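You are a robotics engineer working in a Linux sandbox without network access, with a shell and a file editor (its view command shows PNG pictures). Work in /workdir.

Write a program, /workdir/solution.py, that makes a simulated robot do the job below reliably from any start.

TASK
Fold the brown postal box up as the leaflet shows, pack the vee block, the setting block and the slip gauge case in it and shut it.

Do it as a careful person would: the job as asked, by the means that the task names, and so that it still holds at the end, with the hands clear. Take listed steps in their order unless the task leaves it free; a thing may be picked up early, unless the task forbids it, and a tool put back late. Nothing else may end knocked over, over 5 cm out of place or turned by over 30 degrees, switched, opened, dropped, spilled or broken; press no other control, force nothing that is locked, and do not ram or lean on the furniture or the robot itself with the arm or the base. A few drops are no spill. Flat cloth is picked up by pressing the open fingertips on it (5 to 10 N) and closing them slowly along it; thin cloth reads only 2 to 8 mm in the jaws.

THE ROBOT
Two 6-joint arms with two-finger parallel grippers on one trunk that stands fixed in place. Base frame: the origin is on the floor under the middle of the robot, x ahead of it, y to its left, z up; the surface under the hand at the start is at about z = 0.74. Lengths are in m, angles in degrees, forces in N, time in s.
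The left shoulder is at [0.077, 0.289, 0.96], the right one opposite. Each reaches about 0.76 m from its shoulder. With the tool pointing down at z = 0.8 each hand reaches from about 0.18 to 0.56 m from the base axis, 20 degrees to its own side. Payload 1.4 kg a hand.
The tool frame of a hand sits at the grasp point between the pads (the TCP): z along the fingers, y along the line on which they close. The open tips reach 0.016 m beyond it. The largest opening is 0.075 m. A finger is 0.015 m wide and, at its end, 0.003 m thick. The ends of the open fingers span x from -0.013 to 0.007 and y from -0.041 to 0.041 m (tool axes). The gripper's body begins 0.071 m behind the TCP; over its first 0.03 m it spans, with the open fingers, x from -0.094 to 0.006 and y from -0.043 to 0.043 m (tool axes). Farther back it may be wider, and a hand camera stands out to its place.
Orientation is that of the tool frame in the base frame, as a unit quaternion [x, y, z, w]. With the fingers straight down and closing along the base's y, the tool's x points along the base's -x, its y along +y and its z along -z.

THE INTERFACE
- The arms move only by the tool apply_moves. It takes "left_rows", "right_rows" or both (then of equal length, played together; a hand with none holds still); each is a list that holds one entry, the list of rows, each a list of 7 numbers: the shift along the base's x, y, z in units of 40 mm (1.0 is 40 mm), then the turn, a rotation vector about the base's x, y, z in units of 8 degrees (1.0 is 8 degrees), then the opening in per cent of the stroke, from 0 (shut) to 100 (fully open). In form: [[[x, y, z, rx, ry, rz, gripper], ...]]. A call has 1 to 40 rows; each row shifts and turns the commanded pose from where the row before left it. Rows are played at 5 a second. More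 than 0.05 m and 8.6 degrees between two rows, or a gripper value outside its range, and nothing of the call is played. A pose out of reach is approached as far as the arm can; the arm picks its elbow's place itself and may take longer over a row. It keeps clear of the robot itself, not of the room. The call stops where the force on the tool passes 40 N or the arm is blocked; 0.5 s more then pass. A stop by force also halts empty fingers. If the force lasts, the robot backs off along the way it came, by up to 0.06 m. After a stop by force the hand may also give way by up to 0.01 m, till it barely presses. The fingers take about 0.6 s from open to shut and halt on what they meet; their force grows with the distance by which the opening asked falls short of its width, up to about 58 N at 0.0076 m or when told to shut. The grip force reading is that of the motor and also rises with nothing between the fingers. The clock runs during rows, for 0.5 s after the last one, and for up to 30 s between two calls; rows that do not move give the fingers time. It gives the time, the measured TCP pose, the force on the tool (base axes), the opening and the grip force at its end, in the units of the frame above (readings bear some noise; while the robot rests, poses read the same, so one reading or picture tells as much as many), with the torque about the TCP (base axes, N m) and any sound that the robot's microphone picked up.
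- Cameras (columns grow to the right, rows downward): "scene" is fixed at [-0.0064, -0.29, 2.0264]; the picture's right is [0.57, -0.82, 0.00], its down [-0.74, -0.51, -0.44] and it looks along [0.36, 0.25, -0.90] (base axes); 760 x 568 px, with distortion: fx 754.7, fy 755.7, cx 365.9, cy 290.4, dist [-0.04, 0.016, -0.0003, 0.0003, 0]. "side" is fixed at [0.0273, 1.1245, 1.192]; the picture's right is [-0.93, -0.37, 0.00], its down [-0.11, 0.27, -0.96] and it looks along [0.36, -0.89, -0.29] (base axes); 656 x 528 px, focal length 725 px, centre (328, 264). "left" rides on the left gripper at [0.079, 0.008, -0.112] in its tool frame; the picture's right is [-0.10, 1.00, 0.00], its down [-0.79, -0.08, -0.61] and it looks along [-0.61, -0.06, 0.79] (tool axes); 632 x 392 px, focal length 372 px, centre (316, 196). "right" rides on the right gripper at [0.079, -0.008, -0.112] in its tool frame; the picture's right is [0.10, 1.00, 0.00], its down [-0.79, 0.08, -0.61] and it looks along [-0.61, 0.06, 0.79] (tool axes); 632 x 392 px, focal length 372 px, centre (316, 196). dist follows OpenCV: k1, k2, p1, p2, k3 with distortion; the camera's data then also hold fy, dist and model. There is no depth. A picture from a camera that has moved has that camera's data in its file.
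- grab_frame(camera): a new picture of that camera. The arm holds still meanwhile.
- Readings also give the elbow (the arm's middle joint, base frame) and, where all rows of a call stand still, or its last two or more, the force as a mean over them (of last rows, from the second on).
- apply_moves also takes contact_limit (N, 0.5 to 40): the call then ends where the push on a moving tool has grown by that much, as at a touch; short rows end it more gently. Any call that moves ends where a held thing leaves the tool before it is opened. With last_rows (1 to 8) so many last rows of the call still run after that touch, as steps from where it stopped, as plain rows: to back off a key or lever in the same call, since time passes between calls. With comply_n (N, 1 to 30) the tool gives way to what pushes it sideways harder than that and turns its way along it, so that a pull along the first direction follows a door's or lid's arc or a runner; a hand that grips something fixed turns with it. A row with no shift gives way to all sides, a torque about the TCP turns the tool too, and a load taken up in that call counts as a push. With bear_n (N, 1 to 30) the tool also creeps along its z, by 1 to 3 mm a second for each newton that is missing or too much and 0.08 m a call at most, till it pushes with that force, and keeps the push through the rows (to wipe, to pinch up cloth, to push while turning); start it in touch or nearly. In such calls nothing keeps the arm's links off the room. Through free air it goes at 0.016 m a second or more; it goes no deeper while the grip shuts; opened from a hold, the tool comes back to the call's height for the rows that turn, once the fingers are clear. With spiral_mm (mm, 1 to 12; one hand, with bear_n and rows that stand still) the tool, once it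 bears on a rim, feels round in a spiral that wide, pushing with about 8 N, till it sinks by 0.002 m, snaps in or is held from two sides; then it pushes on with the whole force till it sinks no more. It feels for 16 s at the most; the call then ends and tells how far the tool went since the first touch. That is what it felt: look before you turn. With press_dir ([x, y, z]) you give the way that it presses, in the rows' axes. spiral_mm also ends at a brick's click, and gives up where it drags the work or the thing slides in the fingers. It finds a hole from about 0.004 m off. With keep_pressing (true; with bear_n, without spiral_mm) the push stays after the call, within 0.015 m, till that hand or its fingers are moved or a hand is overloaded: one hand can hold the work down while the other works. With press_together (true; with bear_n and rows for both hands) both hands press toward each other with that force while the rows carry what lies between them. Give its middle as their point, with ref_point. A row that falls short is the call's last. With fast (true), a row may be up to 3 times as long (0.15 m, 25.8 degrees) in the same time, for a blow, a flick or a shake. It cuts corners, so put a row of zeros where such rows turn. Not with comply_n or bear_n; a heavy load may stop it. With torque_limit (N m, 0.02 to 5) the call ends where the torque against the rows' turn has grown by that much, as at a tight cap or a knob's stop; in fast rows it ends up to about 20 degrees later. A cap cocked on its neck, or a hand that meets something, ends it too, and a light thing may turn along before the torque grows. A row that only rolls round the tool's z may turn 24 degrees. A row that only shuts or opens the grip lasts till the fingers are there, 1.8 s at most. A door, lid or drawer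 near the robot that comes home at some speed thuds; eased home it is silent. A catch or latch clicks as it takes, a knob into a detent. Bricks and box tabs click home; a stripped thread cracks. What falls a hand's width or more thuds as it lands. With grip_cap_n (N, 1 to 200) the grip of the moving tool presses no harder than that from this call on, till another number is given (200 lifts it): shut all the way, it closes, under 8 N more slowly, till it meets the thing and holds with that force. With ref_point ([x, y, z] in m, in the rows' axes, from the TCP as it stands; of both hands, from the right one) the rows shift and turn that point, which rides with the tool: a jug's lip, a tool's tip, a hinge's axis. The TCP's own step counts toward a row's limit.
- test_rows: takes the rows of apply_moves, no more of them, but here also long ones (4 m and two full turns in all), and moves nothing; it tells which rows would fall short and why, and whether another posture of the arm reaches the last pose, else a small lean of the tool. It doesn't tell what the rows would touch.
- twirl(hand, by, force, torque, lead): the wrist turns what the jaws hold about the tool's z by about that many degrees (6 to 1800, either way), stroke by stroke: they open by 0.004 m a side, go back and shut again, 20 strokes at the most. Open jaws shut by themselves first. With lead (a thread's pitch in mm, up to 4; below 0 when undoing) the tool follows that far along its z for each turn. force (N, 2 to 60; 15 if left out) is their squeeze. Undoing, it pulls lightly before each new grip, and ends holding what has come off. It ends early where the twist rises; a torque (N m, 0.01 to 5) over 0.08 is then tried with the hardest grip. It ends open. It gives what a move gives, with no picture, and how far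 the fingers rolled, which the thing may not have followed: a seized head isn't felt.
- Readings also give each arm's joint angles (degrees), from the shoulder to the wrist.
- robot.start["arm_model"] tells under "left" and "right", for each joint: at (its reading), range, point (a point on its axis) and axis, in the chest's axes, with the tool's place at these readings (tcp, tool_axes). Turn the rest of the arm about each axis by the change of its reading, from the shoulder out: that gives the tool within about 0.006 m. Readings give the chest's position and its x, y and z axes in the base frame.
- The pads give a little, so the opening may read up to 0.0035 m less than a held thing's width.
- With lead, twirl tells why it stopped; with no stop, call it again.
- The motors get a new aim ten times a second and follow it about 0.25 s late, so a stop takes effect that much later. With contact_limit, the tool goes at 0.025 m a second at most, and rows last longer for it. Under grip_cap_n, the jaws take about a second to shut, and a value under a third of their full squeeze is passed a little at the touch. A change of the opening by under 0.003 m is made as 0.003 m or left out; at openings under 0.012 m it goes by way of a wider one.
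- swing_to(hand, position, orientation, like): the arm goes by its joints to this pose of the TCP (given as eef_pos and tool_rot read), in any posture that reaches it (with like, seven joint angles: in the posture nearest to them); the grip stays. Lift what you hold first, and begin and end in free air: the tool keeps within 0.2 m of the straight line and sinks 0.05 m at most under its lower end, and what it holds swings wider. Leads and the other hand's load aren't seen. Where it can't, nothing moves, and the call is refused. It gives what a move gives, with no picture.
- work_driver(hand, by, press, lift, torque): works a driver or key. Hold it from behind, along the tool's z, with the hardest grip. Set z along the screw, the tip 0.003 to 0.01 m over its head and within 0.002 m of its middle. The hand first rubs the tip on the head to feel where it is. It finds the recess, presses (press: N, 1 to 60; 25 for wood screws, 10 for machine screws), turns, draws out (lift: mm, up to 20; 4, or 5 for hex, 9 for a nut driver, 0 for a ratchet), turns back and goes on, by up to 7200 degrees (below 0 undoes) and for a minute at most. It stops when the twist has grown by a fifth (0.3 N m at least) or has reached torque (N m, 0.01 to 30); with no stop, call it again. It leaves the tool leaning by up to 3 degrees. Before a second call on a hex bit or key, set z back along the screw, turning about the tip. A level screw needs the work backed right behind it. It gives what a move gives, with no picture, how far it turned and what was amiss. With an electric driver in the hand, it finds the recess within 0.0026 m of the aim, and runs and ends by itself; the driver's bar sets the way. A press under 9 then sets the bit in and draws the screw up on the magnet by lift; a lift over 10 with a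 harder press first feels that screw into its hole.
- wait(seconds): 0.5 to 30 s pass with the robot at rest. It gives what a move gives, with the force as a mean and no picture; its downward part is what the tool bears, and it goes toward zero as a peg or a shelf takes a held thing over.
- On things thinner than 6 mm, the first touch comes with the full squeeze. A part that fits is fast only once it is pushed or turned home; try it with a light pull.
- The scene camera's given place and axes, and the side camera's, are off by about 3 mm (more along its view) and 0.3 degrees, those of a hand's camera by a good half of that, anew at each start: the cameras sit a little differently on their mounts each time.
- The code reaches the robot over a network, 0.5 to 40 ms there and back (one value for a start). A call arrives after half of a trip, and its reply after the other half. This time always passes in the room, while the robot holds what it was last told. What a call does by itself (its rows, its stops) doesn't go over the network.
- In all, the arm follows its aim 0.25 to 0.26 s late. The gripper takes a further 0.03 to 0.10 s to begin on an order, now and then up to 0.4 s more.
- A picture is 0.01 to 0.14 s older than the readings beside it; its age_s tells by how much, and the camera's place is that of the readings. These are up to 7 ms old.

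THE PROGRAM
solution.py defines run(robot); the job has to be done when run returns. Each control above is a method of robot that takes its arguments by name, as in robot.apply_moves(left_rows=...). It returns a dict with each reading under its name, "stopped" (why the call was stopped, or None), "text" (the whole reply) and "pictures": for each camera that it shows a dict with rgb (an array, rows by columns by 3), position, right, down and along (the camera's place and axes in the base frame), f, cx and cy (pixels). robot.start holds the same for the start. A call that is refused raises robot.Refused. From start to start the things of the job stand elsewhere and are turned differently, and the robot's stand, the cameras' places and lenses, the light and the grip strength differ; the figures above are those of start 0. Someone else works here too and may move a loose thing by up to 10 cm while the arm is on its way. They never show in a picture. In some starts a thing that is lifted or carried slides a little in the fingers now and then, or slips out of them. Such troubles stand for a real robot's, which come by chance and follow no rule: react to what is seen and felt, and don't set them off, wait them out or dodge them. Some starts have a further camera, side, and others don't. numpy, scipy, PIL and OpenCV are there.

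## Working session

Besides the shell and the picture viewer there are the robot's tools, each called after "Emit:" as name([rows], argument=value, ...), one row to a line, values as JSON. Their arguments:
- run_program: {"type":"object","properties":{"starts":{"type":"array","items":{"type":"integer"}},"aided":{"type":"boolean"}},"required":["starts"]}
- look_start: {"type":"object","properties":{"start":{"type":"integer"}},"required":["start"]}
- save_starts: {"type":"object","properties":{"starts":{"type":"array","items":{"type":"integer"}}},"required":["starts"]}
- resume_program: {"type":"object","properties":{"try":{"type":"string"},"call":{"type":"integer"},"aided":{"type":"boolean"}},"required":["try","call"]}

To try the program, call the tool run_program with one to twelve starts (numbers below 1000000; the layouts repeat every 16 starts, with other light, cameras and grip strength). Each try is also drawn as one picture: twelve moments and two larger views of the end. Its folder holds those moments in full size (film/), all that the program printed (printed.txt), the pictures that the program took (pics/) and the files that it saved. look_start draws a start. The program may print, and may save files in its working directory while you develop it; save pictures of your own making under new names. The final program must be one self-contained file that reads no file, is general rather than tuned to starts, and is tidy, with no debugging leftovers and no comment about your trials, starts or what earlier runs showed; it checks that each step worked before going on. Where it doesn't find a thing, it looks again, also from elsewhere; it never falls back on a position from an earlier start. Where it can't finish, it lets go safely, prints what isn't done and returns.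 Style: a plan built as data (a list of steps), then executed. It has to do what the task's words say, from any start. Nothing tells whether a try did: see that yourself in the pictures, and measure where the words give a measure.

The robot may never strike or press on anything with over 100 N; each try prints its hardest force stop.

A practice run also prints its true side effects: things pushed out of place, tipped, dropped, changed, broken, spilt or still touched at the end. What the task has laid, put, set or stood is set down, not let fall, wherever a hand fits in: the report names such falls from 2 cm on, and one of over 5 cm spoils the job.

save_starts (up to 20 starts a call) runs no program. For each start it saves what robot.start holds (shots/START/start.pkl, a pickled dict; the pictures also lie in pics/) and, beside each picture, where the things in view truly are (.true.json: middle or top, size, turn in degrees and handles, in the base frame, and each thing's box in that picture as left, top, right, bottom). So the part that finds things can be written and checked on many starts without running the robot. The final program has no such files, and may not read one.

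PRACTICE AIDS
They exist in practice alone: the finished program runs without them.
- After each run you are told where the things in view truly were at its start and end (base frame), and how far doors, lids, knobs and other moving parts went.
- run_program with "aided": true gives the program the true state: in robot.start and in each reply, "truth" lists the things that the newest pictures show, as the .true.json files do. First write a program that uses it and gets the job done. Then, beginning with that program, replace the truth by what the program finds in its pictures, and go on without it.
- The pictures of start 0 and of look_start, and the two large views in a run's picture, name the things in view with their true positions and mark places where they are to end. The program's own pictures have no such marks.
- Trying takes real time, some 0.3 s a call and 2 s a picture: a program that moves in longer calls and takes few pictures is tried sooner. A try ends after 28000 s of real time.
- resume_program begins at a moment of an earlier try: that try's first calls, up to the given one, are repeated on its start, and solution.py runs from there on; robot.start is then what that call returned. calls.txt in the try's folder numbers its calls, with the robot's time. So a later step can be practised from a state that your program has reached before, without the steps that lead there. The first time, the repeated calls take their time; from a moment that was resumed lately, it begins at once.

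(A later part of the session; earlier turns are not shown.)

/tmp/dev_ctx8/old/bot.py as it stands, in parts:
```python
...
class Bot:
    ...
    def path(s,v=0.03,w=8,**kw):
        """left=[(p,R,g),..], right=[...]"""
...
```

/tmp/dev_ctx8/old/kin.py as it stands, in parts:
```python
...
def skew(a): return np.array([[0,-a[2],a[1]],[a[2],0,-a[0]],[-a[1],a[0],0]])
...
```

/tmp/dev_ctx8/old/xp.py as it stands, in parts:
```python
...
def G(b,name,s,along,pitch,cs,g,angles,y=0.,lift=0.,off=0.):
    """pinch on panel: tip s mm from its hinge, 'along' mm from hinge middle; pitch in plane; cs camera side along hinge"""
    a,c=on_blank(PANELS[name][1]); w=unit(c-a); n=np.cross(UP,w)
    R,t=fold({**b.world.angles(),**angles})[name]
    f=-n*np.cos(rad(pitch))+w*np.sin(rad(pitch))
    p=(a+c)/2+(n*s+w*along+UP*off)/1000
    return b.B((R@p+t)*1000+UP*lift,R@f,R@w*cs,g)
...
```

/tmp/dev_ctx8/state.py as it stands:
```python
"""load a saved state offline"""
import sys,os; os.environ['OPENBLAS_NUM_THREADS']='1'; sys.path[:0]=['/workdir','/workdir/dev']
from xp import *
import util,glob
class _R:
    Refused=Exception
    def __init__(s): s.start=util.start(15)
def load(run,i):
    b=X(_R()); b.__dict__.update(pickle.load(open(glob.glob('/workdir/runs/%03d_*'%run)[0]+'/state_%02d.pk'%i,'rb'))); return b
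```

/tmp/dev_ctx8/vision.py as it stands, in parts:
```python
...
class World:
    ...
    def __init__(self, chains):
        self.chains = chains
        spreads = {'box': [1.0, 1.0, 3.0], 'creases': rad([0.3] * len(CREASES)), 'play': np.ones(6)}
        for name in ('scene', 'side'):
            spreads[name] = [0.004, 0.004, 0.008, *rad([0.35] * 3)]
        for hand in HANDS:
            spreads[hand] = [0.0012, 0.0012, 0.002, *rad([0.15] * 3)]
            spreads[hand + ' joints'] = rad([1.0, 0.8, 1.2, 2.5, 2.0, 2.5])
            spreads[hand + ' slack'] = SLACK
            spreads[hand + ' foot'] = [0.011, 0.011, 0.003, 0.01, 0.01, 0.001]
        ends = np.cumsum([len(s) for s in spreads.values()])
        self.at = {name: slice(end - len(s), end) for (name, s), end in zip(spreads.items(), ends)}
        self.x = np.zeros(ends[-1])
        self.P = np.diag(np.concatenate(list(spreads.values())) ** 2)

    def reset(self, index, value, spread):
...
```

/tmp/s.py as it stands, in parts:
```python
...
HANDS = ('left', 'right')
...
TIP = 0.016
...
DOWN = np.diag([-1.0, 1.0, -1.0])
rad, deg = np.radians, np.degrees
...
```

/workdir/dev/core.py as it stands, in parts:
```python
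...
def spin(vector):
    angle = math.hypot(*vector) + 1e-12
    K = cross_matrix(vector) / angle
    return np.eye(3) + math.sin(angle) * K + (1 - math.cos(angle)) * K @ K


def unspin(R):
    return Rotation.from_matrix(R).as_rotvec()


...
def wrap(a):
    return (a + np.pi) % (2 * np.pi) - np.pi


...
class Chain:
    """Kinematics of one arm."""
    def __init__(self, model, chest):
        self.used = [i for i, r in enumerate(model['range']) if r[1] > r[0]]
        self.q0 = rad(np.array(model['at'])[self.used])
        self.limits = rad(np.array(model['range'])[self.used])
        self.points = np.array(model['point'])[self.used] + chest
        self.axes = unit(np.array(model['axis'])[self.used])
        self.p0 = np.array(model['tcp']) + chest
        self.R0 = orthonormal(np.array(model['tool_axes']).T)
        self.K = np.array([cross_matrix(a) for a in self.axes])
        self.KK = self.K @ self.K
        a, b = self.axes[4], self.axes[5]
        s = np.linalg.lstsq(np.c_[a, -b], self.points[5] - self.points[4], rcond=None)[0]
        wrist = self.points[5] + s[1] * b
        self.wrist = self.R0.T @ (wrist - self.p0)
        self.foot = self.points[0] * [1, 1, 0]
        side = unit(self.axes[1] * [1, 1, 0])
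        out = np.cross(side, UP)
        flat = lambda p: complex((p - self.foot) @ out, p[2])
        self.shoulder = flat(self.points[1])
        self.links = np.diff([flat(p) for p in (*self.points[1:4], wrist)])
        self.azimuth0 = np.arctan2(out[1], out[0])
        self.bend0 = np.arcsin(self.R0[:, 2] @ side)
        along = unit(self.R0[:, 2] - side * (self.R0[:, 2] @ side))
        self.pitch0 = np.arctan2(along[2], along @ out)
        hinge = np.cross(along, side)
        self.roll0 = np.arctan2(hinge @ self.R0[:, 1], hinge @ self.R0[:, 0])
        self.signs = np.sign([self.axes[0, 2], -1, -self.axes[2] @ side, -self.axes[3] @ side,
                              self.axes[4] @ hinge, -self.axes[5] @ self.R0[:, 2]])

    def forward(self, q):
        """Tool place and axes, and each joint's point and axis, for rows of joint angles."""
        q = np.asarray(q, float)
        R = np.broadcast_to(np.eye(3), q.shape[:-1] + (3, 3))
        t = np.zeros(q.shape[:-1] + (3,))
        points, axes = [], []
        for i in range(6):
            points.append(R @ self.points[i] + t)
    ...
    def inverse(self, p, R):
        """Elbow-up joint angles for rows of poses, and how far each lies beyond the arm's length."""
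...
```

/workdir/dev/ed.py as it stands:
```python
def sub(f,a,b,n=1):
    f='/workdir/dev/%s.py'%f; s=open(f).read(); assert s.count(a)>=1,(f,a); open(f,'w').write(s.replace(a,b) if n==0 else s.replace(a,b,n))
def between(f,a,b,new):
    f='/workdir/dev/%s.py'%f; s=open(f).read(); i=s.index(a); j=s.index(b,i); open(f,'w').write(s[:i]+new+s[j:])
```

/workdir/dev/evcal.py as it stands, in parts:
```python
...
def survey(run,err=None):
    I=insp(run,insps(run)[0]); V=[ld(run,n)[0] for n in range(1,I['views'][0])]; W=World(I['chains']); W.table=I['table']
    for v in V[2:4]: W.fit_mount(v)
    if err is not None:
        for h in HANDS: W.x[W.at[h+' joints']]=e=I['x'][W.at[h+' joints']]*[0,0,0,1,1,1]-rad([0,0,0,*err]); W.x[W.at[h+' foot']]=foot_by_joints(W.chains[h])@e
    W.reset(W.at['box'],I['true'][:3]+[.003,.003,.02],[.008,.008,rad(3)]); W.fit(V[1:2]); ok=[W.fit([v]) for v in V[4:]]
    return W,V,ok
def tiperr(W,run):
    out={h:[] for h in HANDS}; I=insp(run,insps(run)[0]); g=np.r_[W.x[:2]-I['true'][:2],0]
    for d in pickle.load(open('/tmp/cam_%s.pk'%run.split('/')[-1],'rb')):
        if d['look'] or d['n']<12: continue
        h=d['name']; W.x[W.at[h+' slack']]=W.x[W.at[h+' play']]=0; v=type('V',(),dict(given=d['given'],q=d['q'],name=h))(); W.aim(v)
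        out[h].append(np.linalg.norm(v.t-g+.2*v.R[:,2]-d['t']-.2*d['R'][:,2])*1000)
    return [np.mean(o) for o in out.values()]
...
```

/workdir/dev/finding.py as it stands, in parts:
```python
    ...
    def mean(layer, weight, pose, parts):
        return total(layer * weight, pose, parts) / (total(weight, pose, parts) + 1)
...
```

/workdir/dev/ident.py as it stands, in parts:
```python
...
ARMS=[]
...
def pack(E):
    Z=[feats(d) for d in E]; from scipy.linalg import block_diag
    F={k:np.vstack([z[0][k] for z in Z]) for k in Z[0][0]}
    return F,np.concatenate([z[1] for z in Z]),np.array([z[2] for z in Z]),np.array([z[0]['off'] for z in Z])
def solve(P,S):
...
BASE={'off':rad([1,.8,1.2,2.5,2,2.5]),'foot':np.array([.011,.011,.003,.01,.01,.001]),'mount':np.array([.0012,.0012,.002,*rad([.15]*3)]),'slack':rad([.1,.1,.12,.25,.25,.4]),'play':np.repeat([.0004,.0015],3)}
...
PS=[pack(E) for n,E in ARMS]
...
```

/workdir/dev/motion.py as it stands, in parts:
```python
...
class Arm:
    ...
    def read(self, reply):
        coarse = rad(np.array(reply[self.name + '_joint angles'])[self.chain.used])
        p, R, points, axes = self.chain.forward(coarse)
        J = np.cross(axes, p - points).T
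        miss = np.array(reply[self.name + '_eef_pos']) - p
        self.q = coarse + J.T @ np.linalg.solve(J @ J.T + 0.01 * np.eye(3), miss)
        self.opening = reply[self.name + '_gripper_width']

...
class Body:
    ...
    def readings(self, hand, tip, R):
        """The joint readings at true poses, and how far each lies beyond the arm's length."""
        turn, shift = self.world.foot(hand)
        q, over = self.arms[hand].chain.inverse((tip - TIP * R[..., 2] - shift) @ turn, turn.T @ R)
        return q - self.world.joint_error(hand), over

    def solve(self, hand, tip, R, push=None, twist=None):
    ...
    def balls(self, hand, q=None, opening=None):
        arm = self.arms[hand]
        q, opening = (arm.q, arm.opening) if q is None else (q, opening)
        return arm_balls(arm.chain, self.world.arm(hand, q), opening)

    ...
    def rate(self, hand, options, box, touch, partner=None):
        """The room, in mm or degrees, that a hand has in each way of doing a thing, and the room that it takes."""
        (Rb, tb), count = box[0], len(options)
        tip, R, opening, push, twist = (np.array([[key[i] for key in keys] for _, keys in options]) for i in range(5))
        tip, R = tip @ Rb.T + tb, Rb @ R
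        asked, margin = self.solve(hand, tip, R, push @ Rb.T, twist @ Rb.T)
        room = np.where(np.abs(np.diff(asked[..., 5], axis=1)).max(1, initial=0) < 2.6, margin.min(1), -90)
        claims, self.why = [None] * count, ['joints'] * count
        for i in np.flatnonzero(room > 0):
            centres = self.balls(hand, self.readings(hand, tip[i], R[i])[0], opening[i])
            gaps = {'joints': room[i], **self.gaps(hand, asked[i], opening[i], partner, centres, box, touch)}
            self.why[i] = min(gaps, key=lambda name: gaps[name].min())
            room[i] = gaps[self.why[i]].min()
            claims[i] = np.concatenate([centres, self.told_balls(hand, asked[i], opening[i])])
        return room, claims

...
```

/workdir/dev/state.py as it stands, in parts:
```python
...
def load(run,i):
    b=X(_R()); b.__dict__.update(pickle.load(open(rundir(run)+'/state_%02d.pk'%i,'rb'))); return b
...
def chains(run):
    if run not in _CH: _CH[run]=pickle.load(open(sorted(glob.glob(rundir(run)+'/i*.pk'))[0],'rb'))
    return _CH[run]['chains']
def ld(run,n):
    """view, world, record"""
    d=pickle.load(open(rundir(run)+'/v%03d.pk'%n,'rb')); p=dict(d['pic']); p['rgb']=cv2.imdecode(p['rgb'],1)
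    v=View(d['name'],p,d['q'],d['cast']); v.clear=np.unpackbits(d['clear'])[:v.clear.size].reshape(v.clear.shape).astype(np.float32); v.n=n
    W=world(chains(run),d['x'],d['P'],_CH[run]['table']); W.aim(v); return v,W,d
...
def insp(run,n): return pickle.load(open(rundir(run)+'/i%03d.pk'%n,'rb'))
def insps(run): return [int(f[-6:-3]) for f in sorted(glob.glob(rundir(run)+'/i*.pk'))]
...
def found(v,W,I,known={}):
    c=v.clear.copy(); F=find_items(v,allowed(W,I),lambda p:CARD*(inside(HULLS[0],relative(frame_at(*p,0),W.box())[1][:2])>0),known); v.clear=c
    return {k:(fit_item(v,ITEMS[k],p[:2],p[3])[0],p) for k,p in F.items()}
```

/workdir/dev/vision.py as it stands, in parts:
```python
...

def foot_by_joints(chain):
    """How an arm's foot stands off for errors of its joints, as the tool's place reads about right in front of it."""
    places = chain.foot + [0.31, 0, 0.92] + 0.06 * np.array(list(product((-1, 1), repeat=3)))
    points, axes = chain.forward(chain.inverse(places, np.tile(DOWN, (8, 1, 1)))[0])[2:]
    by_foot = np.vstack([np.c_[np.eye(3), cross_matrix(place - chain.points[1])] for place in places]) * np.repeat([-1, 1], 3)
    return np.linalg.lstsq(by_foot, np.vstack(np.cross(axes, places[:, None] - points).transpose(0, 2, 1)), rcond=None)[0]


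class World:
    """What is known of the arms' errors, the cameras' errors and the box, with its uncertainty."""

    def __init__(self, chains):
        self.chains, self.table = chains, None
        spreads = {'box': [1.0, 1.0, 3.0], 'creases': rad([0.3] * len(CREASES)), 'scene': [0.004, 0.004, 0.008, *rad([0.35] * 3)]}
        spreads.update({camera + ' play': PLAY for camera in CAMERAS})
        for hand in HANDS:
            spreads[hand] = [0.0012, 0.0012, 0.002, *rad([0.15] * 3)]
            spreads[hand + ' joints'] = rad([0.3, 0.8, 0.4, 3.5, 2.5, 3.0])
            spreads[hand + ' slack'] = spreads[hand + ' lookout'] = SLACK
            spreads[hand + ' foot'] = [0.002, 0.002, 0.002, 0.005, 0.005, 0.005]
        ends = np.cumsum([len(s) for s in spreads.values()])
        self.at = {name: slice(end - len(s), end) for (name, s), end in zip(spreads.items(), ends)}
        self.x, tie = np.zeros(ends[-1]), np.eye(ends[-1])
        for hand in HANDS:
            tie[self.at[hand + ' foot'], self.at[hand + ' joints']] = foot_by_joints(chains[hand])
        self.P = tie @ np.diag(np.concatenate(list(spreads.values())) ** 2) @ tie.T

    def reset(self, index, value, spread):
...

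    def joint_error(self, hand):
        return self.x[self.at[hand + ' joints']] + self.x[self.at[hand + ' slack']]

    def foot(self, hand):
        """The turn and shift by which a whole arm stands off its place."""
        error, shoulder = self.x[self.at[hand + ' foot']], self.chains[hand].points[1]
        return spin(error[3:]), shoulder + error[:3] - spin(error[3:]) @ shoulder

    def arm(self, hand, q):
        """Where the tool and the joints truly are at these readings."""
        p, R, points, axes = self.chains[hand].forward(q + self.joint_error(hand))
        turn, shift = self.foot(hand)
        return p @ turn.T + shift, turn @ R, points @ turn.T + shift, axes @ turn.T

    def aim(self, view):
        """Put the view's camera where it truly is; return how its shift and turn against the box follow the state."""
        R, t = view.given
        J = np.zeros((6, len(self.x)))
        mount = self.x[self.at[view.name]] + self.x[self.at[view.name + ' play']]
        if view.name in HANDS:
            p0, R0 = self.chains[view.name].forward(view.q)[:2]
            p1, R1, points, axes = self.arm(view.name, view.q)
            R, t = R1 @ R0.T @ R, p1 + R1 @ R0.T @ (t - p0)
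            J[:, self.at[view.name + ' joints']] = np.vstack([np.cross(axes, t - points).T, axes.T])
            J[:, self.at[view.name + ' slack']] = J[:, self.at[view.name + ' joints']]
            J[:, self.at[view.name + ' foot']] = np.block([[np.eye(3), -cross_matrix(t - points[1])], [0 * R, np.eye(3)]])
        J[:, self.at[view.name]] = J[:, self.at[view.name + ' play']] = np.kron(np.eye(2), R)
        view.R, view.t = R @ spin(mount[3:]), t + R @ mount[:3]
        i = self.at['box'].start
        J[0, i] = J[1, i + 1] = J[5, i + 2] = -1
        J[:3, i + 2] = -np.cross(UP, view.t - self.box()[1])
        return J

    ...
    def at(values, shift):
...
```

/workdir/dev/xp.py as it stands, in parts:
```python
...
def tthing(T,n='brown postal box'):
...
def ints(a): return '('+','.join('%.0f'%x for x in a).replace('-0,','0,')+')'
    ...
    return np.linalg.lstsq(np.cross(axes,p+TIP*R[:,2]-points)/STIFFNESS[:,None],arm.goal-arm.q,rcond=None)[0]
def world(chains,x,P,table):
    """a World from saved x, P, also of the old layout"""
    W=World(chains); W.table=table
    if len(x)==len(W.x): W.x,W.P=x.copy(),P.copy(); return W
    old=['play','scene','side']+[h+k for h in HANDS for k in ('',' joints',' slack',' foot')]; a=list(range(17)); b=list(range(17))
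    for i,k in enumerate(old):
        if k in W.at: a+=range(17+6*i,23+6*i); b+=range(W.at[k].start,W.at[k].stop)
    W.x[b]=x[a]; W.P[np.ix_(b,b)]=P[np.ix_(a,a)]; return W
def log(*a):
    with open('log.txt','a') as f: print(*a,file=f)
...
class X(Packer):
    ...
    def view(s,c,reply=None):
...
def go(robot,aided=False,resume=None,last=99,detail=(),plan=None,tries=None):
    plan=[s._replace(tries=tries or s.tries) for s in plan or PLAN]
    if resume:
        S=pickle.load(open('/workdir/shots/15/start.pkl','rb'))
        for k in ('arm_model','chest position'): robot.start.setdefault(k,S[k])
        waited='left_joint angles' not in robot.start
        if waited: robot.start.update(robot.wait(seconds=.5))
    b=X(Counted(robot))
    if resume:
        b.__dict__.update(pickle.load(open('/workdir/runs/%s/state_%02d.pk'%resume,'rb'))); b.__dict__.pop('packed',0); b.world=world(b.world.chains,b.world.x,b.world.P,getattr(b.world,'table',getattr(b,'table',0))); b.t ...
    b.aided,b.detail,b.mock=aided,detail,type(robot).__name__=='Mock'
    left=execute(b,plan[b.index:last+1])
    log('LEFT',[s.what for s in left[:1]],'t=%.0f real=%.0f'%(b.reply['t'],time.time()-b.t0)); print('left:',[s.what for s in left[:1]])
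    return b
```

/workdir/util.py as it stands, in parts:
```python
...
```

```bash
cd /workdir && python3 dev/camposes.py 141; cat > /tmp/a.py <<'E'
import sys; sys.path[:0]=['/workdir/dev']
from ident import *
(E,P),=[(E,P) for (n,E),P in zip(ARMS,PS) if n in('141_start26r',)]
S={**BASE,'slack':BASE['slack']*.3,'off':rad([3,3,3,8,3,3]),'foot':np.array([.03,.011,.01,.01,.01,.01])}
tot=lambda S: solve(P,S)[0]; b=tot(S)
z=solve(P,S); print({k:ints(v*1000) for k,v in z[1].items()},ints(z[2].std(0)*1000))
for d,r in zip(E,z[2]): print(ints(deg(d['q'])),ints(r*1000),end='; ')
for ks,s in ((['sag'],.1),(['lash'],.03),(['sin','cos'],.1),(['gain'],.1),(['sin2','cos2'],.05),(['time'],.05),(['len'],.02),(['tiltA','tiltB'],.05)):
    print(ks,['%.0f'%(tot({**S,**{k:s*np.eye(6)[i] for k in ks}})-b) for i in range(6)])
E
python3 /tmp/a.py
```

```text
[('141_start26', 30, '0.36')]
{'off': '(-19,6,19,171,-54,-26)', 'foot': '(37,-3,-7,-4,-9,8)', 'mount': '(1,-3,-2,-3,0,-1)'} (9,2,2,6,5,4)
(56,51,59,41,95,59) (-3,0,1,-1,-6,10); (62,49,61,32,101,-33) (0,1,0,-4,2,1); (87,22,133,-43,148,-104) (-2,-2,-3,2,-1,2); (35,28,137,-57,45,106) (5,-2,1,9,-7,-4); (22,67,47,50,17,70) (-26,3,0,-10,0,1); (78,59,52,34,138,-45) (-1,2,-1,-3,-7,6); (45,7,127,-16,86,-90) (0,-2,-1,5,6,-6); (37,60,79,-15,38,90) (-11,3,3,-5,-1,-5); (59,36,105,-24,88,101) (2,-2,-3,2,-5,3); (42,53,53,34,69,-80) (-19,2,7,-13,-2,-2); (32,25,97,22,45,34) (-3,0,0,-4,-7,5); (77,35,92,3,134,-68) (0,1,1,0,-5,4); (62,38,120,-49,106,-100) (1,-1,0,1,4,-4); (44,35,99,-11,74,-101) (2,-2,1,-3,-3,-8); (18,48,93,10,15,70) (-16,2,1,-8,-2,-0); (37,9,125,-14,49,102) (7,-4,0,12,-3,-5); (66,13,101,21,114,-52) (-2,0,0,7,-5,-0); (68,11,147,-51,118,-97) (1,-2,-4,10,15,1); (36,52,36,63,49,64) (-24,2,2,-9,-3,1); (58,40,71,23,100,-89) (1,-1,-2,0,6,-0);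 (78,48,105,-40,140,-99) (1,0,0,-1,1,2); (49,41,78,12,68,86) (-3,1,-3,-4,-10,3); (55,50,48,44,79,62) (-8,0,3,-2,-6,-2); (31,41,106,-27,33,101) (-4,1,0,-2,1,-6); (52,19,98,13,72,80) (3,-1,1,1,-3,4); (44,29,112,-17,59,63) (6,-2,3,4,5,-8); ['sag'] ['-0', '2', '5', '2', '3', '-1']
['lash'] ['-0', '0', '0', '-0', '-1', '-0']
['sin', 'cos'] ['-1', '2', '6', '4', '3', '3']
['gain'] ['4', '1', '4', '4', '3', '2']
['sin2', 'cos2'] ['0', '3', '6', '5', '2', '4']
['time'] ['1', '1', '1', '1', '1', '0']
['len'] ['2', '4', '3', '3', '0', '1']
['tiltA', 'tiltB'] ['2', '-3', '5', '-9', '4', '5']
```

```bash
cd /workdir && cat > /tmp/a.py <<'E'
import sys; sys.path[:0]=['/workdir/dev']
from state import *
E=[d for d in pickle.load(open('/tmp/cam_141_start26.pk','rb')) if d['name']=='right']; ch=E[0]['chain']; rows=[]
for d in E:
    p0,R0=ch.forward(d['q'])[:2]; Rg,tg=d['given']; R1=d['R']@Rg.T@R0; p1=d['t']-R1@R0.T@(tg-p0)
    q1=ch.inverse(p1[None],R1[None])[0][0]; p2,R2=ch.forward(d['q']+[0,.013,0,.175,-.04,-.03])[:2]
    qd=ch.inverse(p0[None],DOWN[None])[0][0]; e=ch.forward(qd+[0,.013,0,.175,-.04,-.03])[0]-ch.forward(qd)[0]
    rows.append((p0[0],ints(p0*1000),ints(deg(d['q'])),ints((p1-p0)*1000),ints(wrap(q1-d['q'])*1000),ints((p1-p2)*1000),ints(unspin(R1@R2.T)*1000)))
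for r in sorted(rows): print(*r[1:])
E
python3 /tmp/a.py
```

```text
(245,90,969) (87,22,133,-43,148,-104) (38,-14,-39) (-124,43,57,11,-150,-137) (40,-12,-11) (-6,1,4)
(301,162,1006) (52,19,98,13,72,80) (14,-29,-37) (-81,93,-89,212,-88,-97) (37,-7,-7) (-4,2,-2)
(317,177,891) (78,48,105,-40,140,-99) (40,-17,-41) (-104,40,3,98,-131,-109) (44,-11,-8) (-8,4,3)
(318,174,954) (77,35,92,3,134,-68) (34,-27,-37) (-95,29,24,79,-103,-126) (42,-10,-9) (-5,1,2)
(319,223,915) (78,59,52,34,138,-45) (33,-33,-31) (-79,12,56,56,-73,-132) (41,-9,-11) (-8,-1,1)
(320,234,917) (59,36,105,-24,88,101) (21,-27,-53) (-84,76,-72,193,-102,-84) (39,-9,-10) (-4,-1,-2)
(320,74,1020) (37,9,125,-14,49,102) (22,-20,-33) (-91,119,-113,228,-108,-98) (41,-11,-5) (9,2,-9)
(321,38,960) (68,11,147,-51,118,-97) (31,-18,-51) (-147,77,-11,105,-181,-87) (39,-13,-13) (4,18,3)
(322,64,938) (35,28,137,-57,45,106) (25,-16,-32) (-85,76,-127,278,-111,-87) (40,-10,-2) (4,-3,-6)
(335,81,1001) (66,13,101,21,114,-52) (21,-35,-38) (-102,41,12,104,-99,-113) (37,-11,-10) (4,2,-4)
(337,134,912) (44,29,112,-17,59,63) (16,-29,-33) (-85,91,-116,252,-96,-86) (40,-12,-4) (2,10,-13)
(345,231,960) (55,50,48,44,79,62) (2,-35,-28) (-51,97,-143,246,-54,-68) (29,-7,-4) (-5,-1,-11)
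(365,48,953) (32,25,97,22,45,34) (0,-22,-17) (-52,105,-125,255,-56,-96) (29,-8,-6) (-1,-2,-5)
(365,187,873) (56,51,59,41,95,59) (4,-39,-26) (-59,97,-132,222,-55,-87) (33,-7,-6) (-4,-2,-1)
(369,217,944) (49,41,78,12,68,86) (9,-27,-38) (-57,100,-127,240,-65,-83) (34,-7,-8) (-8,-5,-4)
(386,193,906) (62,49,61,32,101,-33) (17,-41,-36) (-78,82,-88,194,-79,-92) (39,-11,-10) (-5,8,-6)
(394,137,899) (62,38,120,-49,106,-100) (31,-20,-51) (-106,61,-58,183,-132,-78) (42,-12,-8) (-4,8,-2)
(399,92,925) (31,41,106,-27,33,101) (14,-17,-25) (-51,79,-133,299,-69,-87) (31,-9,-3) (-4,5,-10)
(409,132,1028) (36,52,36,63,49,64) (-15,-21,-12) (-22,98,-160,270,-38,-48) (12,-5,-2) (-9,2,-9)
(422,173,872) (37,60,79,-15,38,90) (7,-19,-24) (-40,72,-134,293,-58,-73) (26,-7,-1) (-8,3,-9)
(424,20,979) (45,7,127,-16,86,-90) (18,-23,-51) (-104,105,-74,170,-122,-84) (38,-12,-10) (4,12,-7)
(425,2,909) (18,48,93,10,15,70) (3,-13,-3) (-30,78,-138,347,-42,-127) (19,-8,-1) (-5,3,-10)
(439,178,967) (58,40,71,23,100,-89) (22,-32,-46) (-85,89,-95,196,-95,-91) (42,-12,-11) (-2,14,-4)
(479,52,933) (22,67,47,50,17,70) (-4,-13,-2) (-21,93,-158,300,-35,-70) (12,-7,-1) (-8,6,-11)
(491,120,931) (44,35,99,-11,74,-101) (20,-25,-49) (-81,108,-138,241,-93,-83) (43,-13,-8) (-3,4,-9)
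(514,139,912) (42,53,53,34,69,-80) (-10,-29,-32) (-38,95,-148,265,-50,-62) (21,-10,-3) (-11,6,-8)
```

```bash
cd /workdir && cat > /tmp/a.py <<'E'
import sys; sys.path[:0]=['/workdir/dev']
from state import *
from scipy.optimize import least_squares
E=[d for d in pickle.load(open('/tmp/cam_141_start26.pk','rb')) if d['name']=='right']; ch=E[0]['chain']
q=np.array([d['q'] for d in E]); p0,R0=ch.forward(q)[:2]; Rg=np.array([d['given'][0] for d in E]); tg=np.array([d['given'][1] for d in E]); Rt=np.array([d['R'] for d in E]); tt=np.array([d['t'] for d in E]); T=lambda R:R.transpose(0,2,1)
Li=np.array([np.linalg.inv(np.linalg.cholesky(3*d['cov']+np.diag([.0005]*3+[.0015]*3)**2)) for d in E])
def jac(q):
    p,R,P,A=ch.forward(q); return np.concatenate([np.cross(A,p[:,None]-P),A],2).transpose(0,2,1)
def res(z,m,raw=0):
    off,sh=z[:6],np.r_[z[6:9],0,0,0]; q1=q+off
    for _ in range(12 if m[0]=='true' else 1):
        J=jac(q if m[0]=='read' else q1)
        if m[1]=='damp': w=np.r_[1,1,1,[z[17]]*3]; Jw=J*w[:,None]; d=(T(Jw)@np.linalg.inv(Jw@T(Jw)+(z[9]/3)**2*np.eye(6)))@sh
        else:
            d=np.linalg.inv(J)@sh
            if m[1]=='clip': d=np.clip(d,-z[9],z[9])
            else:
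                n=np.linalg.norm(d[:,:m[2]],m[1],axis=1)/z[9]; d=d*{'hard':np.minimum(1,1/n),'tanh':np.tanh(n)/n,'soft':1/np.sqrt(1+n*n)}[m[3]][:,None]
        q1=q+off+d if m[0]!='true' else (q1+q+off+d)/2
    p1,R1=ch.forward(q1)[:2]; R=R1@T(R0)@Rg; t=p1+(R1@T(R0)@(tg-p0)[...,None])[...,0]+R@z[10:13]; R=R@spin(z[13:16]); c=np.array([.454,.24,0]); G=spin(z[16]*UP)
    r=np.c_[tt-((t-c)@G.T+c),unspin(Rt@T(G@R))]
    return r if raw else np.r_[(Li@r[...,None]).ravel(),z[10:13]/.002,z[13:17]/.004,z[:3]/.015,z[17]-.3]
z0=np.r_[0,.013,0,.175,-.04,-.03,.04,-.011,-.01,.15,[0]*7,.3]; out=[]
for a in ('true','read','off'):
    for m in [('damp',),('clip',)]+list(product((2,np.inf),(3,6),('hard','tanh'))):
        r=least_squares(res,z0,args=((a,*m),),x_scale=.01,loss='soft_l1',max_nfev=30); out.append((round(r.cost),(a,*m),ints(r.x*1000),res(r.x,(a,*m),1).std(0)*1000))
for o in sorted(out,key=lambda o:o[0])[:7]: print(*o)
E
time python3 /tmp/a.py
```

```text
114 ('read', 2, 6, 'hard') (-7,10,12,177,-37,-37,41,-3,-6,213,1,-1,-3,-3,-2,-3,-1,300) [1.4 1.  2.  3.6 5.  4.1]
117 ('read', inf, 3, 'hard') (-9,12,8,178,-37,-37,40,-3,-6,141,1,-1,-2,-3,-3,-3,0,300) [1.4 0.9 1.9 3.6 5.1 4. ]
117 ('read', inf, 6, 'hard') (-9,12,8,178,-37,-37,40,-3,-6,141,1,-1,-2,-3,-2,-3,0,300) [1.4 0.9 1.9 3.6 5.1 4. ]
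128 ('read', 2, 3, 'hard') (-6,10,11,178,-37,-38,42,-3,-6,192,1,-1,-3,-3,-3,-3,-2,300) [1.5 1.  2.  3.7 5.2 4. ]
137 ('off', inf, 6, 'hard') (-11,14,7,174,-46,-31,37,-3,-6,139,2,-1,-2,-5,0,-1,1,300) [1.4 1.  2.2 5.1 5.2 3.8]
138 ('off', inf, 3, 'hard') (-11,15,7,174,-46,-31,37,-3,-6,140,2,-1,-2,-5,0,-1,1,300) [1.4 1.  2.3 5.2 5.2 3.8]
140 ('read', 2, 6, 'tanh') (-3,11,9,179,-34,-36,56,-4,-9,250,1,0,-4,-3,-1,-2,-2,300) [2.3 1.1 2.1 3.3 4.9 4.4]
real	0m11.412s
user	0m11.359s
sys	0m0.032s
```

```bash
cd /workdir && cat > dev/ident2.py <<'E'
import sys; sys.path[:0]=['/workdir/dev']
from ident import *
import ident
def jac(ch,q):
    p,R,P,A=ch.forward(q); return np.vstack([np.cross(A,p-P).T,A.T])
def lin(E,off,sh,L=.14,damp=0):
    for d in E:
        J=jac(d['chain'],d['q']); M=(J.T@np.linalg.inv(J@J.T+damp**2*np.eye(6)))[:,:3]; d['M']=M/max(1,abs(M@sh).max()/L); d['off']=off+d['M']@sh
    F,y,C,J=pack(E); F['shift']=np.vstack([np.c_[j@d['M'],np.zeros((6,3))] for j,d in zip(J,E)]); return F,y,C,J
S={'off':rad([.5,.8,.5,3,2,2.5]),'shift':np.full(6,.012),'mount':BASE['mount'],'slack':BASE['slack']*.3,'play':BASE['play']*.6,'sag':np.array([.1,.1,.5,10,14,3])/1000}
def fitall(**k):
    Q=[]
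    for n,E in ARMS:
        off,sh=np.zeros(6),np.zeros(3)
        for _ in range(3): P=lin(E,off,sh,**k); z=solve(P,S)[1]; off,sh=z['off'],z['shift'][:3]
        Q.append(lin(E,off,sh,**k))
    return Q
tot=lambda Q,S: sum(solve(P,S)[0] for P in Q)
def tied(Q,c):
    out=[]
    for (n,E),P in zip(ARMS,Q):
        ch=E[0]['chain']; s=1 if E[0]['name']=='left' else -1; q=ch.inverse(np.array([c[:3]])*[1,s,1],(Ry(100*c[3])@DOWN)[None])[0][0]; F=dict(P[0]); F['off']=F['off']-F['shift'][:,:3]@jac(ch,q)[:3]; out.append((F,*P[1:]))
    return out
if __name__=='__main__':
    b=tot(PS,{**{k:v for k,v in S.items() if k!='shift'},'foot':BASE['foot']}); Q=fitall(); print('free shift',tot(Q,S)-b,'damped',[round(tot(fitall(damp=x),S)-b) for x in (.01,.025)])
    for (n,E),P in list(zip(ARMS,Q))[-14:]: z=solve(P,S)[1]; print(n[9:],ints(z['off']*1000),ints(z['shift'][:3]*1000),end='; ')
    S.update(shift=np.full(6,.003),foot=np.full(6,.002),lash=rad([.1]*6),tiltB=rad([.1]*6)); g=np.array([.4,.3,.85,0]); best=tot(tied(Q,g),S)
    for it in range(4):
        for i in range(4):
            for d in (-.05,.05,-.02,.02):
                h=g+d*np.eye(4)[i]; t=tot(tied(Q,h),S)
                if t<best: best,g=t,h
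        U=tied(Q,g)
        for k in S:
            for i in range(6):
                for f in ((.4,2) if it<2 else (.7,1.4)):
                    T={**S,k:S[k]*np.where(np.arange(6)==i,f,1)}; t=tot(U,T)
                    if t<best-.3*(f>1): best,S=t,T; break
    print('\n%.0f'%(best-b),g.round(2).tolist()); Z=[solve(P,S)[1] for P in U]
    for k in S: print(k,(S[k]*1000).round(1),'mean',k in Z[0] and (np.mean([z[k] for z in Z],0)*1000).round(1))
E
time python3 dev/ident2.py
```

```text
free shift 276.3153110985186 damped [275, 275]
18l (-15,8,4,21,-51,17) (7,6,1); 18r (-5,5,-1,29,-4,0) (8,-1,-3); 20l (-4,4,15,50,-12,-25) (18,1,4); 20r (-5,14,-7,16,1,41) (4,-2,0); 21l (4,5,-2,20,32,-22) (4,-2,-2); 21r (-6,16,-3,-28,-24,10) (-4,-4,3); 22l (-11,2,2,41,-14,4) (12,1,-1); 22r (1,11,-6,14,40,19) (2,1,-0); 26l (-3,-7,8,23,1,-50) (7,-2,-3); 26r (-5,25,-9,175,-29,-32) (37,-6,-2); 28l (-2,1,-2,-30,17,6) (-7,-1,-0); 28r (-1,10,-4,6,-22,-25) (4,-4,-2); 26l (0,4,-3,24,3,-47) (4,-1,-0); 26r (-11,7,13,177,-37,-39) (40,-1,-5); 
-426 [0.38, 0.3, 0.8, -0.02]
off [ 6.1  1.1  2.4 52.4 24.4 43.6] mean [ -2.5   0.    0.4  18.  -11.6  -3.7]
shift [0.2 0.2 1.2 3.  3.  3. ] mean [ 0.   0.  -0.5  0.   0.   0. ]
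mount [1.2 0.7 2.8 1.8 1.  0.2] mean [ 0.2  0.1 -0.8 -0.2  0.1  0. ]
slack [1.  0.4 0.1 0.7 1.3 2.1] mean False
play [0.5 0.2 0.5 0.2 0.3 0.1] mean False
sag [ 0.1  0.3  1.  10.   4.4  0.2] mean [0.  0.1 0.6 7.2 1.5 0. ]
foot [ 0.2  0.4  0.8  8.  11.2  0.2] mean [ 0.   0.  -0.2 -2.3 -8.7  0. ]
lash [1.7 7.  0.3 0.5 0.1 0.1] mean [0.  4.6 0.  0.1 0.  0. ]
tiltB [3.5 2.4 2.4 2.4 1.7 1.7] mean [-0.4  0.2 -0.7 -0.6 -0.1  0.4]
real	0m10.831s
user	0m10.790s
sys	0m0.036s
```

```bash
cd /workdir && python3 - <<'E'
import sys; sys.path[:0]=['dev']
from ed import *
between('vision',"def foot_by_joints(chain):","class World:","")
sub('vision',"""rad([0.3, 0.8, 0.4, 3.5, 2.5, 3.0])""","rad([0.5, 0.7, 0.5, 3.5, 2.5, 3.0])")
sub('vision',"[0.002, 0.002, 0.002, 0.005, 0.005, 0.005]","[0.002, 0.002, 0.003, 0.01, 0.012, 0.004]")
sub('vision',"""        self.x, tie = np.zeros(ends[-1]), np.eye(ends[-1])
        for hand in HANDS:
            tie[self.at[hand + ' foot'], self.at[hand + ' joints']] = foot_by_joints(chains[hand])
        self.P = tie @ np.diag(np.concatenate(list(spreads.values())) ** 2) @ tie.T
""","""        self.x = np.zeros(ends[-1])
        self.P = np.diag(np.concatenate(list(spreads.values())) ** 2)
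""")
sub('vision',"""    def joint_error(self, hand):
        return self.x[self.at[hand + ' joints']] + self.x[self.at[hand + ' slack']]
""","""    def skew(self, hand, q):
        \"\"\"How the joints' errors at these readings follow those of their zeros. What these would do to the tool's place
        in front of the arm is made up for, as far as small turns of the joints can.\"\"\"
        J = self.chains[hand].jacobian(q)
        mend = np.linalg.solve(J.swapaxes(-1, -2) @ J + 1e-5 * np.eye(6), J.swapaxes(-1, -2)[..., :3] @ self.chains[hand].ahead)
        size = np.abs(mend @ self.x[self.at[hand + ' joints']]).max(-1) / rad(8)
        return np.eye(6) - mend / np.maximum(size, 1)[..., None, None]

    def joint_error(self, hand, q):
        return self.skew(hand, q) @ self.x[self.at[hand + ' joints']] + self.x[self.at[hand + ' slack']]
""")
sub('vision',"self.joint_error(hand))","self.joint_error(hand, q))")
sub('vision',"""            J[:, self.at[view.name + ' joints']] = np.vstack([np.cross(axes, t - points).T, axes.T])
            J[:, self.at[view.name + ' slack']] = J[:, self.at[view.name + ' joints']]
""","""            J[:, self.at[view.name + ' slack']] = np.vstack([np.cross(axes, t - points).T, axes.T])
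            J[:, self.at[view.name + ' joints']] = J[:, self.at[view.name + ' slack']] @ self.skew(view.name, view.q)
""")
sub('core',"""-self.axes[5] @ self.R0[:, 2]])

""","""-self.axes[5] @ self.R0[:, 2]])
        self.ahead = self.jacobian(self.inverse(self.foot + [0.32, 0, 0.8], DOWN)[0])[:3]

    def jacobian(self, q):
        \"\"\"How the tool shifts and turns with each joint.\"\"\"
        p, _, points, axes = self.forward(q)
        return np.concatenate([np.cross(axes, p[..., None, :] - points), axes], -1).swapaxes(-1, -2)

""")
sub('motion',"""        p, R, points, axes = self.chain.forward(coarse)
        J = np.cross(axes, p - points).T
        miss = np.array(reply[self.name + '_eef_pos']) - p
""","""        J = self.chain.jacobian(coarse)[:3]
        miss = np.array(reply[self.name + '_eef_pos']) - self.chain.forward(coarse)[0]
""")
sub('motion',"""        q, over = self.arms[hand].chain.inverse((tip - TIP * R[..., 2] - shift) @ turn, turn.T @ R)
        return q - self.world.joint_error(hand), over
""","""        true, over = self.arms[hand].chain.inverse((tip - TIP * R[..., 2] - shift) @ turn, turn.T @ R)
        q = true
        for _ in range(3):
            q = true - self.world.joint_error(hand, q)
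        return q, over
""")
sub('motion',"""        for i in np.flatnonzero(room > 0):
            centres = self.balls(hand, self.readings(hand, tip[i], R[i])[0], opening[i])
""","""        for i, q in zip(np.flatnonzero(room > 0), self.readings(hand, tip[room > 0], R[room > 0])[0]):
            centres = self.balls(hand, q, opening[i])
""")
sub('xp',"""    W=World(chains); W.table=table
""","""    for c in chains.values(): c.ahead=c.jacobian(c.inverse(c.foot+[.32,0,.8],DOWN)[0])[:3]
    W=World(chains); W.table=table
""")
E
grep -n "joint_error" dev/*.py | grep -v "^dev/vision\|^dev/motion"; sed -i "s/; W.x\[W.at\[h+' foot'\]\]=foot_by_joints(W.chains\[h\])@e//" dev/evcal.py; time python3 dev/evcal.py 1
```

```text
multiprocessing.pool.RemoteTraceback: 
"""
Traceback (most recent call last):
  File "/workdir/dev/evcal.py", line 21, in one
    I=insp(run,insps(run)[0]); W,V,ok=survey(run); old=tiperr(world(I['chains'],I['x'],I['P'],I['table']),run); bad=[]
                                      ~~~~~~^^^^^
  File "/workdir/dev/evcal.py", line 11, in survey
    W.reset(W.at['box'],I['true'][:3]+[.003,.003,.02],[.008,.008,rad(3)]); W.fit(V[1:2]); ok=[W.fit([v]) for v in V[4:]]
                                                                                              ~~~~~^^^^^
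  File "/workdir/dev/vision.py", line 265, in fit
    H, offset, reach, found = map(np.concatenate, zip(*[self.compare(view, width) for view in views]))
                                                        ~~~~~~~~~~~~^^^^^^^^^^^^^
  File "/workdir/dev/vision.py", line 249, in compare
    J = self.aim(view)
  File "/workdir/dev/vision.py", line 172, in aim
    p1, R1, points, axes = self.arm(view.name, view.q)
                           ~~~~~~~~^^^^^^^^^^^^^^^^^^^
  File "/workdir/dev/vision.py", line 161, in arm
    p, R, points, axes = self.chains[hand].forward(q + self.joint_error(hand, q))
                                                       ~~~~~~~~~~~~~~~~^^^^^^^^^
  File "/workdir/dev/vision.py", line 152, in joint_error
    return self.skew(hand, q) @ self.x[self.at[hand + ' joints']] + self.x[self.at[hand + ' slack']]
           ~~~~~~~~~^^^^^^^^^
  File "/workdir/dev/vision.py", line 147, in skew
    mend = np.linalg.solve(J.swapaxes(-1, -2) @ J + 1e-5 * np.eye(6), J.swapaxes(-1, -2)[..., :3] @ self.chains[hand].ahead)
                                                                                                    ^^^^^^^^^^^^^^^^^^^^^^^
AttributeError: 'Chain' object has no attribute 'ahead'
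"""

The above exception was the direct cause of the following exception:

Traceback (most recent call last):
  File "/workdir/dev/evcal.py", line 28, in <module>
    for r in Pool(2).map(one,['/workdir/runs/'+f[9:-3] for f in sorted(glob.glob('/tmp/cam_*.pk'))],1): print(*r)
             ~~~~~~~~~~~^^^^^^^^^^^^^^^^^^^^^^^^^^^^^^^^^^^^^^^^^^^^^^^^^^^^^^^^^^^^^^^^^^^^^^^^^^^^^^
AttributeError: 'Chain' object has no attribute 'ahead'

real	0m3.682s
user	0m6.204s
sys	0m0.405s
```

```bash
cd /workdir && python3 - <<'E'
import sys; sys.path[:0]=['dev']
from ed import *
between('xp',"def world(chains,x,P,table):","def log(*a):",'''def _restore(c,d):
    c.__dict__.update(d)
    if 'ahead' not in d: c.old=True; c.ahead=c.jacobian(c.inverse(c.foot+[.32,0,.8],DOWN)[0])[:3]
Chain.__setstate__=_restore
def world(chains,x,P,table):
    """a World from saved x, P, also of the old model"""
    W=World(chains); W.table=table; T=np.eye(len(x))
    for h in HANDS:
        if getattr(chains[h],'old',0): f=W.at[h+' foot'].start; T[f:f+3,W.at[h+' joints']]=chains[h].ahead
    W.x,W.P=T@x,T@P@T.T; return W
''')
sub('xp',"b.t0=time.time(); [setattr","b.t0=time.time(); [setattr(c,'old',0) for c in b.world.chains.values()]; [setattr")
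E
time python3 dev/evcal.py 1
```

```text
110_start10 (3,28) (3,9) (-2,2) 6
110_start11 (4,3) (3,3) (1,1) 6
110_start15 (4,4) (3,4) (0,1) 6 ((11, 0, 0), 1)
110_start2 (3,4) (3,3) (1,1) 6 ((-11, 0, 0), 1)
110_start8 (3,4) (4,4) (1,0) 6
110_start9 (4,3) (2,3) (3,1) 6
129_start0 (4,5) (4,3) (3,-0) 6
129_start12 (3,3) (3,2) (2,0) 6
129_start13 (4,4) (4,3) (1,-0) 6
129_start14 (3,4) (3,4) (2,-0) 6
129_start3 (3,3) (3,3) (2,-1) 6
129_start7 (4,7) (4,4) (3,2) 6
134_start18 (3,5) (4,3) (1,1) 6 ((-11, 0, 0), 10)
134_start20 (4,5) (4,5) (3,0) 6
134_start21 (2,4) (3,4) (2,-3) 6
134_start22 (3,5) (2,4) (3,2) 6
134_start26 (5,25) (5,10) (-3,1) 6 ((0, 8, 0), 1) ((7, 6, -7), 1)
134_start28 (3,2) (3,2) (1,1) 6
141_start26 (nan,8) (nan,7) (-3,1) 6 ((0, 8, 0), 1) ((7, 6, -7), 1)
numpy/_core/fromnumeric.py:3860: RuntimeWarning: Mean of empty slice.
  return _methods._mean(a, axis=axis, dtype=dtype,
numpy/_core/_methods.py:144: RuntimeWarning: invalid value encountered in scalar divide
  ret = ret.dtype.type(ret / rcount)

real	1m10.071s
user	2m13.321s
sys	0m1.012s
```

```bash
cd /workdir && cat > /tmp/b.py <<'E'
import sys; sys.path[:0]=['/workdir/dev']
from evcal import *
for r in ('141_start26','134_start26'):
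    run='/workdir/runs/'+r; W,V,ok=survey(run); print(ints(tiperr(W,run)),*[k+ints(W.x[W.at[k]]*(1000)) for k in W.at if k.startswith(('right','scene'))])
    I=insp(run,insps(run)[0]); g=np.r_[W.x[:2]-I['true'][:2],0]; print(deg(W.x[2]))
    for d in pickle.load(open('/tmp/cam_%s.pk'%r,'rb')):
        h=d['name']
        if h!='right' or (r[:3]=='141' and d['n']%3): continue
        W.x[W.at[h+' slack']]=W.x[W.at[h+' play']]=0; v=type('V',(),dict(given=d['given'],q=d['q'],name=h))(); W.aim(v)
        print(d['n'],ints(deg(d['q'])),ints((d['t']-v.t+g)*1000),ints(unspin(d['R']@v.R.T)*1000),'tip',ints((d['t']+.2*d['R'][:,2]-v.t+g-.2*v.R[:,2])*1000))
W0=W; I=insp(run,201)
for n in (70,71,173,197,199,200,220):
    v,W,d=ld(run,n); W.x[17:]=W0.x[17:]; W.aim(v); F=found(v,W,I)
    print(n,v.name,v.q is not None and ints(deg(v.q)),{k:ints((p[:2]-tthing(d['truth'],k)[:2])*1000) for k,(f,p) in F.items()})
E
python3 /tmp/b.py 2>/dev/null
```

```text
(nan,7) scene(0,2,-1,1,-2,8) scene play(0,0,0,0,0,1) right play(0,0,0,0,0,0) right(1,1,-1,3,2,1) right joints(2,11,-15,167,-48,-6) right slack(0,0,0,0,0,0) right lookout(0,0,0,0,0,0) right foot(2,-1,4,-34,-7,-2)
-18.824573446048465
9 (62,49,61,32,101,-33) (2,-2,-0) (-10,3,12) tip (-1,-3,-2)
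18 (22,67,47,50,17,70) (-6,-3,-5) (11,10,-3) tip (-7,-1,-4)
21 (37,60,79,-15,38,90) (-10,4,1) (-2,1,-5) tip (-10,4,0)
24 (32,25,97,22,45,34) (-11,-1,-5) (2,-1,8) tip (-13,0,-5)
27 (44,35,99,-11,74,-101) (1,-1,-3) (-6,3,4) tip (0,-2,-4)
30 (37,9,125,-14,49,102) (-3,-2,-6) (3,-2,-1) tip (-3,-2,-5)
33 (36,52,36,63,49,64) (-4,-5,-2) (3,6,4) tip (-6,-5,-2)
36 (49,41,78,12,68,86) (-9,2,-5) (-13,-11,9) tip (-9,1,-4)
(5,10) scene(0,2,-1,1,-2,10) scene play(0,0,0,0,0,1) right play(0,0,0,0,0,0) right(1,1,-1,3,3,1) right joints(5,14,-12,166,-44,-1) right slack(0,0,0,0,0,0) right lookout(0,0,0,0,0,0) right foot(2,-1,3,-30,-9,-1)
-18.914730634527672
8 (56,51,60,40,95,59) (-7,-1,0) (-11,-3,20) tip (-7,1,0)
9 (62,49,58,33,100,-34) (2,-2,-1) (-9,4,12) tip (0,-3,-2)
41 (43,33,100,29,93,97) (-10,0,-3) (-7,-15,26) tip (-6,1,-1)
45 (36,23,131,-13,82,91) (-6,1,-2) (-8,5,6) tip (-7,1,-2)
78 (33,40,89,43,77,84) (-5,0,4) (0,39,16) tip (-11,1,2)
95 (63,59,49,61,92,-42) (-7,3,-0) (7,-6,16) tip (-8,3,0)
99 (37,48,69,42,79,23) (-3,-1,7) (-9,43,7) tip (-9,-1,2)
103 (37,48,68,42,79,22) (-2,-1,8) (-10,46,7) tip (-9,-2,2)
107 (37,47,67,40,81,22) (-2,-1,10) (-18,52,5) tip (-9,-2,1)
111 (32,42,84,27,80,21) (-7,-7,6) (-3,27,25) tip (-12,-4,2)
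197 (31,46,76,18,96,98) (-7,-5,-9) (-5,21,17) tip (-9,-3,-12)
70 scene False {'slip gauge case': '(-5,-1)', 'setting block': '(-7,1)', 'vee block': '(-4,-4)'}
71 right (39,54,50,49,103,34) {'slip gauge case': '(11,4)'}
173 right (21,59,86,-33,66,-103) {'vee block': '(10,19)'}
197 right (31,46,76,18,96,98) {'vee block': '(15,1)'}
199 scene False {'slip gauge case': '(-9,-1)', 'vee block': '(-6,-2)', 'setting block': '(-7,1)'}
200 right (32,61,36,59,106,48) {'slip gauge case': '(10,3)', 'vee block': '(17,3)'}
220 right (33,62,29,66,106,49) {'slip gauge case': '(11,4)', 'vee block': '(15,3)'}
```

```bash
cd /workdir && python3 - <<'E'
import sys; sys.path[:0]=['dev']
from ed import *
between('vision',"    def skew(self, hand, q):","    def foot(self, hand):","""    def joint_error(self, hand, q, nudge=0):
        return self.chains[hand].skew(q, self.x[self.at[hand + ' joints']] + nudge) + self.x[self.at[hand + ' slack']]

""")
sub('vision',"""            J[:, self.at[view.name + ' joints']] = J[:, self.at[view.name + ' slack']] @ self.skew(view.name, view.q)
""","""            errors = np.array([self.joint_error(view.name, view.q, nudge) for nudge in 1e-5 * np.eye(7, 6)])
            J[:, self.at[view.name + ' joints']] = J[:, self.at[view.name + ' slack']] @ (errors[:6] - errors[6]).T / 1e-5
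""")
sub('core',"""        self.ahead = self.jacobian(self.inverse(self.foot + [0.32, 0, 0.8], DOWN)[0])[:3]
""","""        self.ahead = self.inverse(self.foot + [0.32, 0, 0.8], DOWN)[0]

    def skew(self, q, zeros):
        \"\"\"How far the joints stand off these readings when their zeros are off. What that would do to the tool's place
        in front of the arm is made up for, as far as small turns of the joints can.\"\"\"
        J, shift = self.jacobian(q), np.subtract(*self.forward([self.ahead, self.ahead + zeros])[0])
        mend = np.linalg.solve(J.swapaxes(-1, -2) @ J + 1e-5 * np.eye(6), (shift @ J[..., :3, :])[..., None])[..., 0]
        return zeros + mend / np.maximum(np.abs(mend).max(-1, keepdims=True) / rad(8), 1)
""")
sub('xp',"c.ahead=c.jacobian(c.inverse(c.foot+[.32,0,.8],DOWN)[0])[:3]","c.ahead=c.inverse(c.foot+[.32,0,.8],DOWN)[0]")
sub('xp',"=chains[h].ahead","=chains[h].jacobian(chains[h].ahead)[:3]")
E
python3 /tmp/b.py 2>/dev/null
```

```text
(nan,5) scene(3,3,-2,0,-2,1) scene play(0,0,0,0,0,0) right play(0,0,0,0,0,0) right(1,1,-1,2,2,1) right joints(3,-5,2,197,-34,-19) right slack(0,0,0,0,0,0) right lookout(0,0,0,0,0,0) right foot(-1,0,-1,-7,-9,1)
-18.35071485803689
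9 (62,49,61,32,101,-33) (2,0,-0) (-2,1,4) tip (1,0,-1)
18 (22,67,47,50,17,70) (4,-6,-8) (6,0,-9) tip (5,-6,-7)
21 (37,60,79,-15,38,90) (2,-3,-1) (-2,-5,-4) tip (3,-3,-1)
24 (32,25,97,22,45,34) (0,-2,-2) (1,-10,2) tip (1,-2,-1)
27 (44,35,99,-11,74,-101) (4,-2,3) (-3,-5,2) tip (4,-3,2)
30 (37,9,125,-14,49,102) (0,-2,3) (0,-11,-0) tip (2,-2,4)
33 (36,52,36,63,49,64) (7,-3,-6) (3,-1,-4) tip (8,-3,-5)
36 (49,41,78,12,68,86) (-3,1,-3) (-8,-14,5) tip (-1,1,-2)
(5,6) scene(3,3,-1,0,-2,1) scene play(0,0,0,0,0,0) right play(0,0,0,0,0,0) right(1,1,-1,2,4,1) right joints(6,1,3,184,-26,-20) right slack(0,0,0,0,0,0) right lookout(0,0,0,0,0,0) right foot(-1,-1,-1,-7,-4,0)
-18.37415143022999
8 (56,51,60,40,95,59) (0,0,1) (-5,-1,7) tip (0,1,1)
9 (62,49,58,33,100,-34) (3,-1,0) (-3,7,3) tip (2,-1,-1)
41 (43,33,100,29,93,97) (-4,0,3) (-2,-23,9) tip (0,1,5)
45 (36,23,131,-13,82,91) (0,0,8) (-3,0,-2) tip (-1,-1,8)
78 (33,40,89,43,77,84) (10,-1,6) (1,31,-4) tip (4,-1,5)
95 (63,59,49,61,92,-42) (-2,1,-2) (10,-6,-4) tip (0,3,-1)
99 (37,48,69,42,79,23) (9,-1,8) (-6,38,-9) tip (4,-3,3)
103 (37,48,68,42,79,22) (9,-1,9) (-7,41,-9) tip (4,-3,3)
107 (37,47,67,40,81,22) (10,0,10) (-14,48,-9) tip (5,-3,3)
111 (32,42,84,27,80,21) (5,-7,9) (1,21,11) tip (2,-6,6)
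197 (31,46,76,18,96,98) (6,-7,-5) (5,12,8) tip (5,-5,-7)
70 scene False {'slip gauge case': '(0,-1)', 'setting block': '(-1,1)', 'vee block': '(2,-2)'}
71 right (39,54,50,49,103,34) {'slip gauge case': '(1,3)'}
173 right (21,59,86,-33,66,-103) {'vee block': '(-1,12)'}
197 right (31,46,76,18,96,98) {'vee block': '(-1,4)'}
199 scene False {'slip gauge case': '(-2,-1)', 'vee block': '(1,-1)', 'setting block': '(-1,1)'}
200 right (32,61,36,59,106,48) {'slip gauge case': '(3,0)', 'vee block': '(6,1)'}
220 right (33,62,29,66,106,49) {'slip gauge case': '(3,-1)', 'vee block': '(8,0)'}
```

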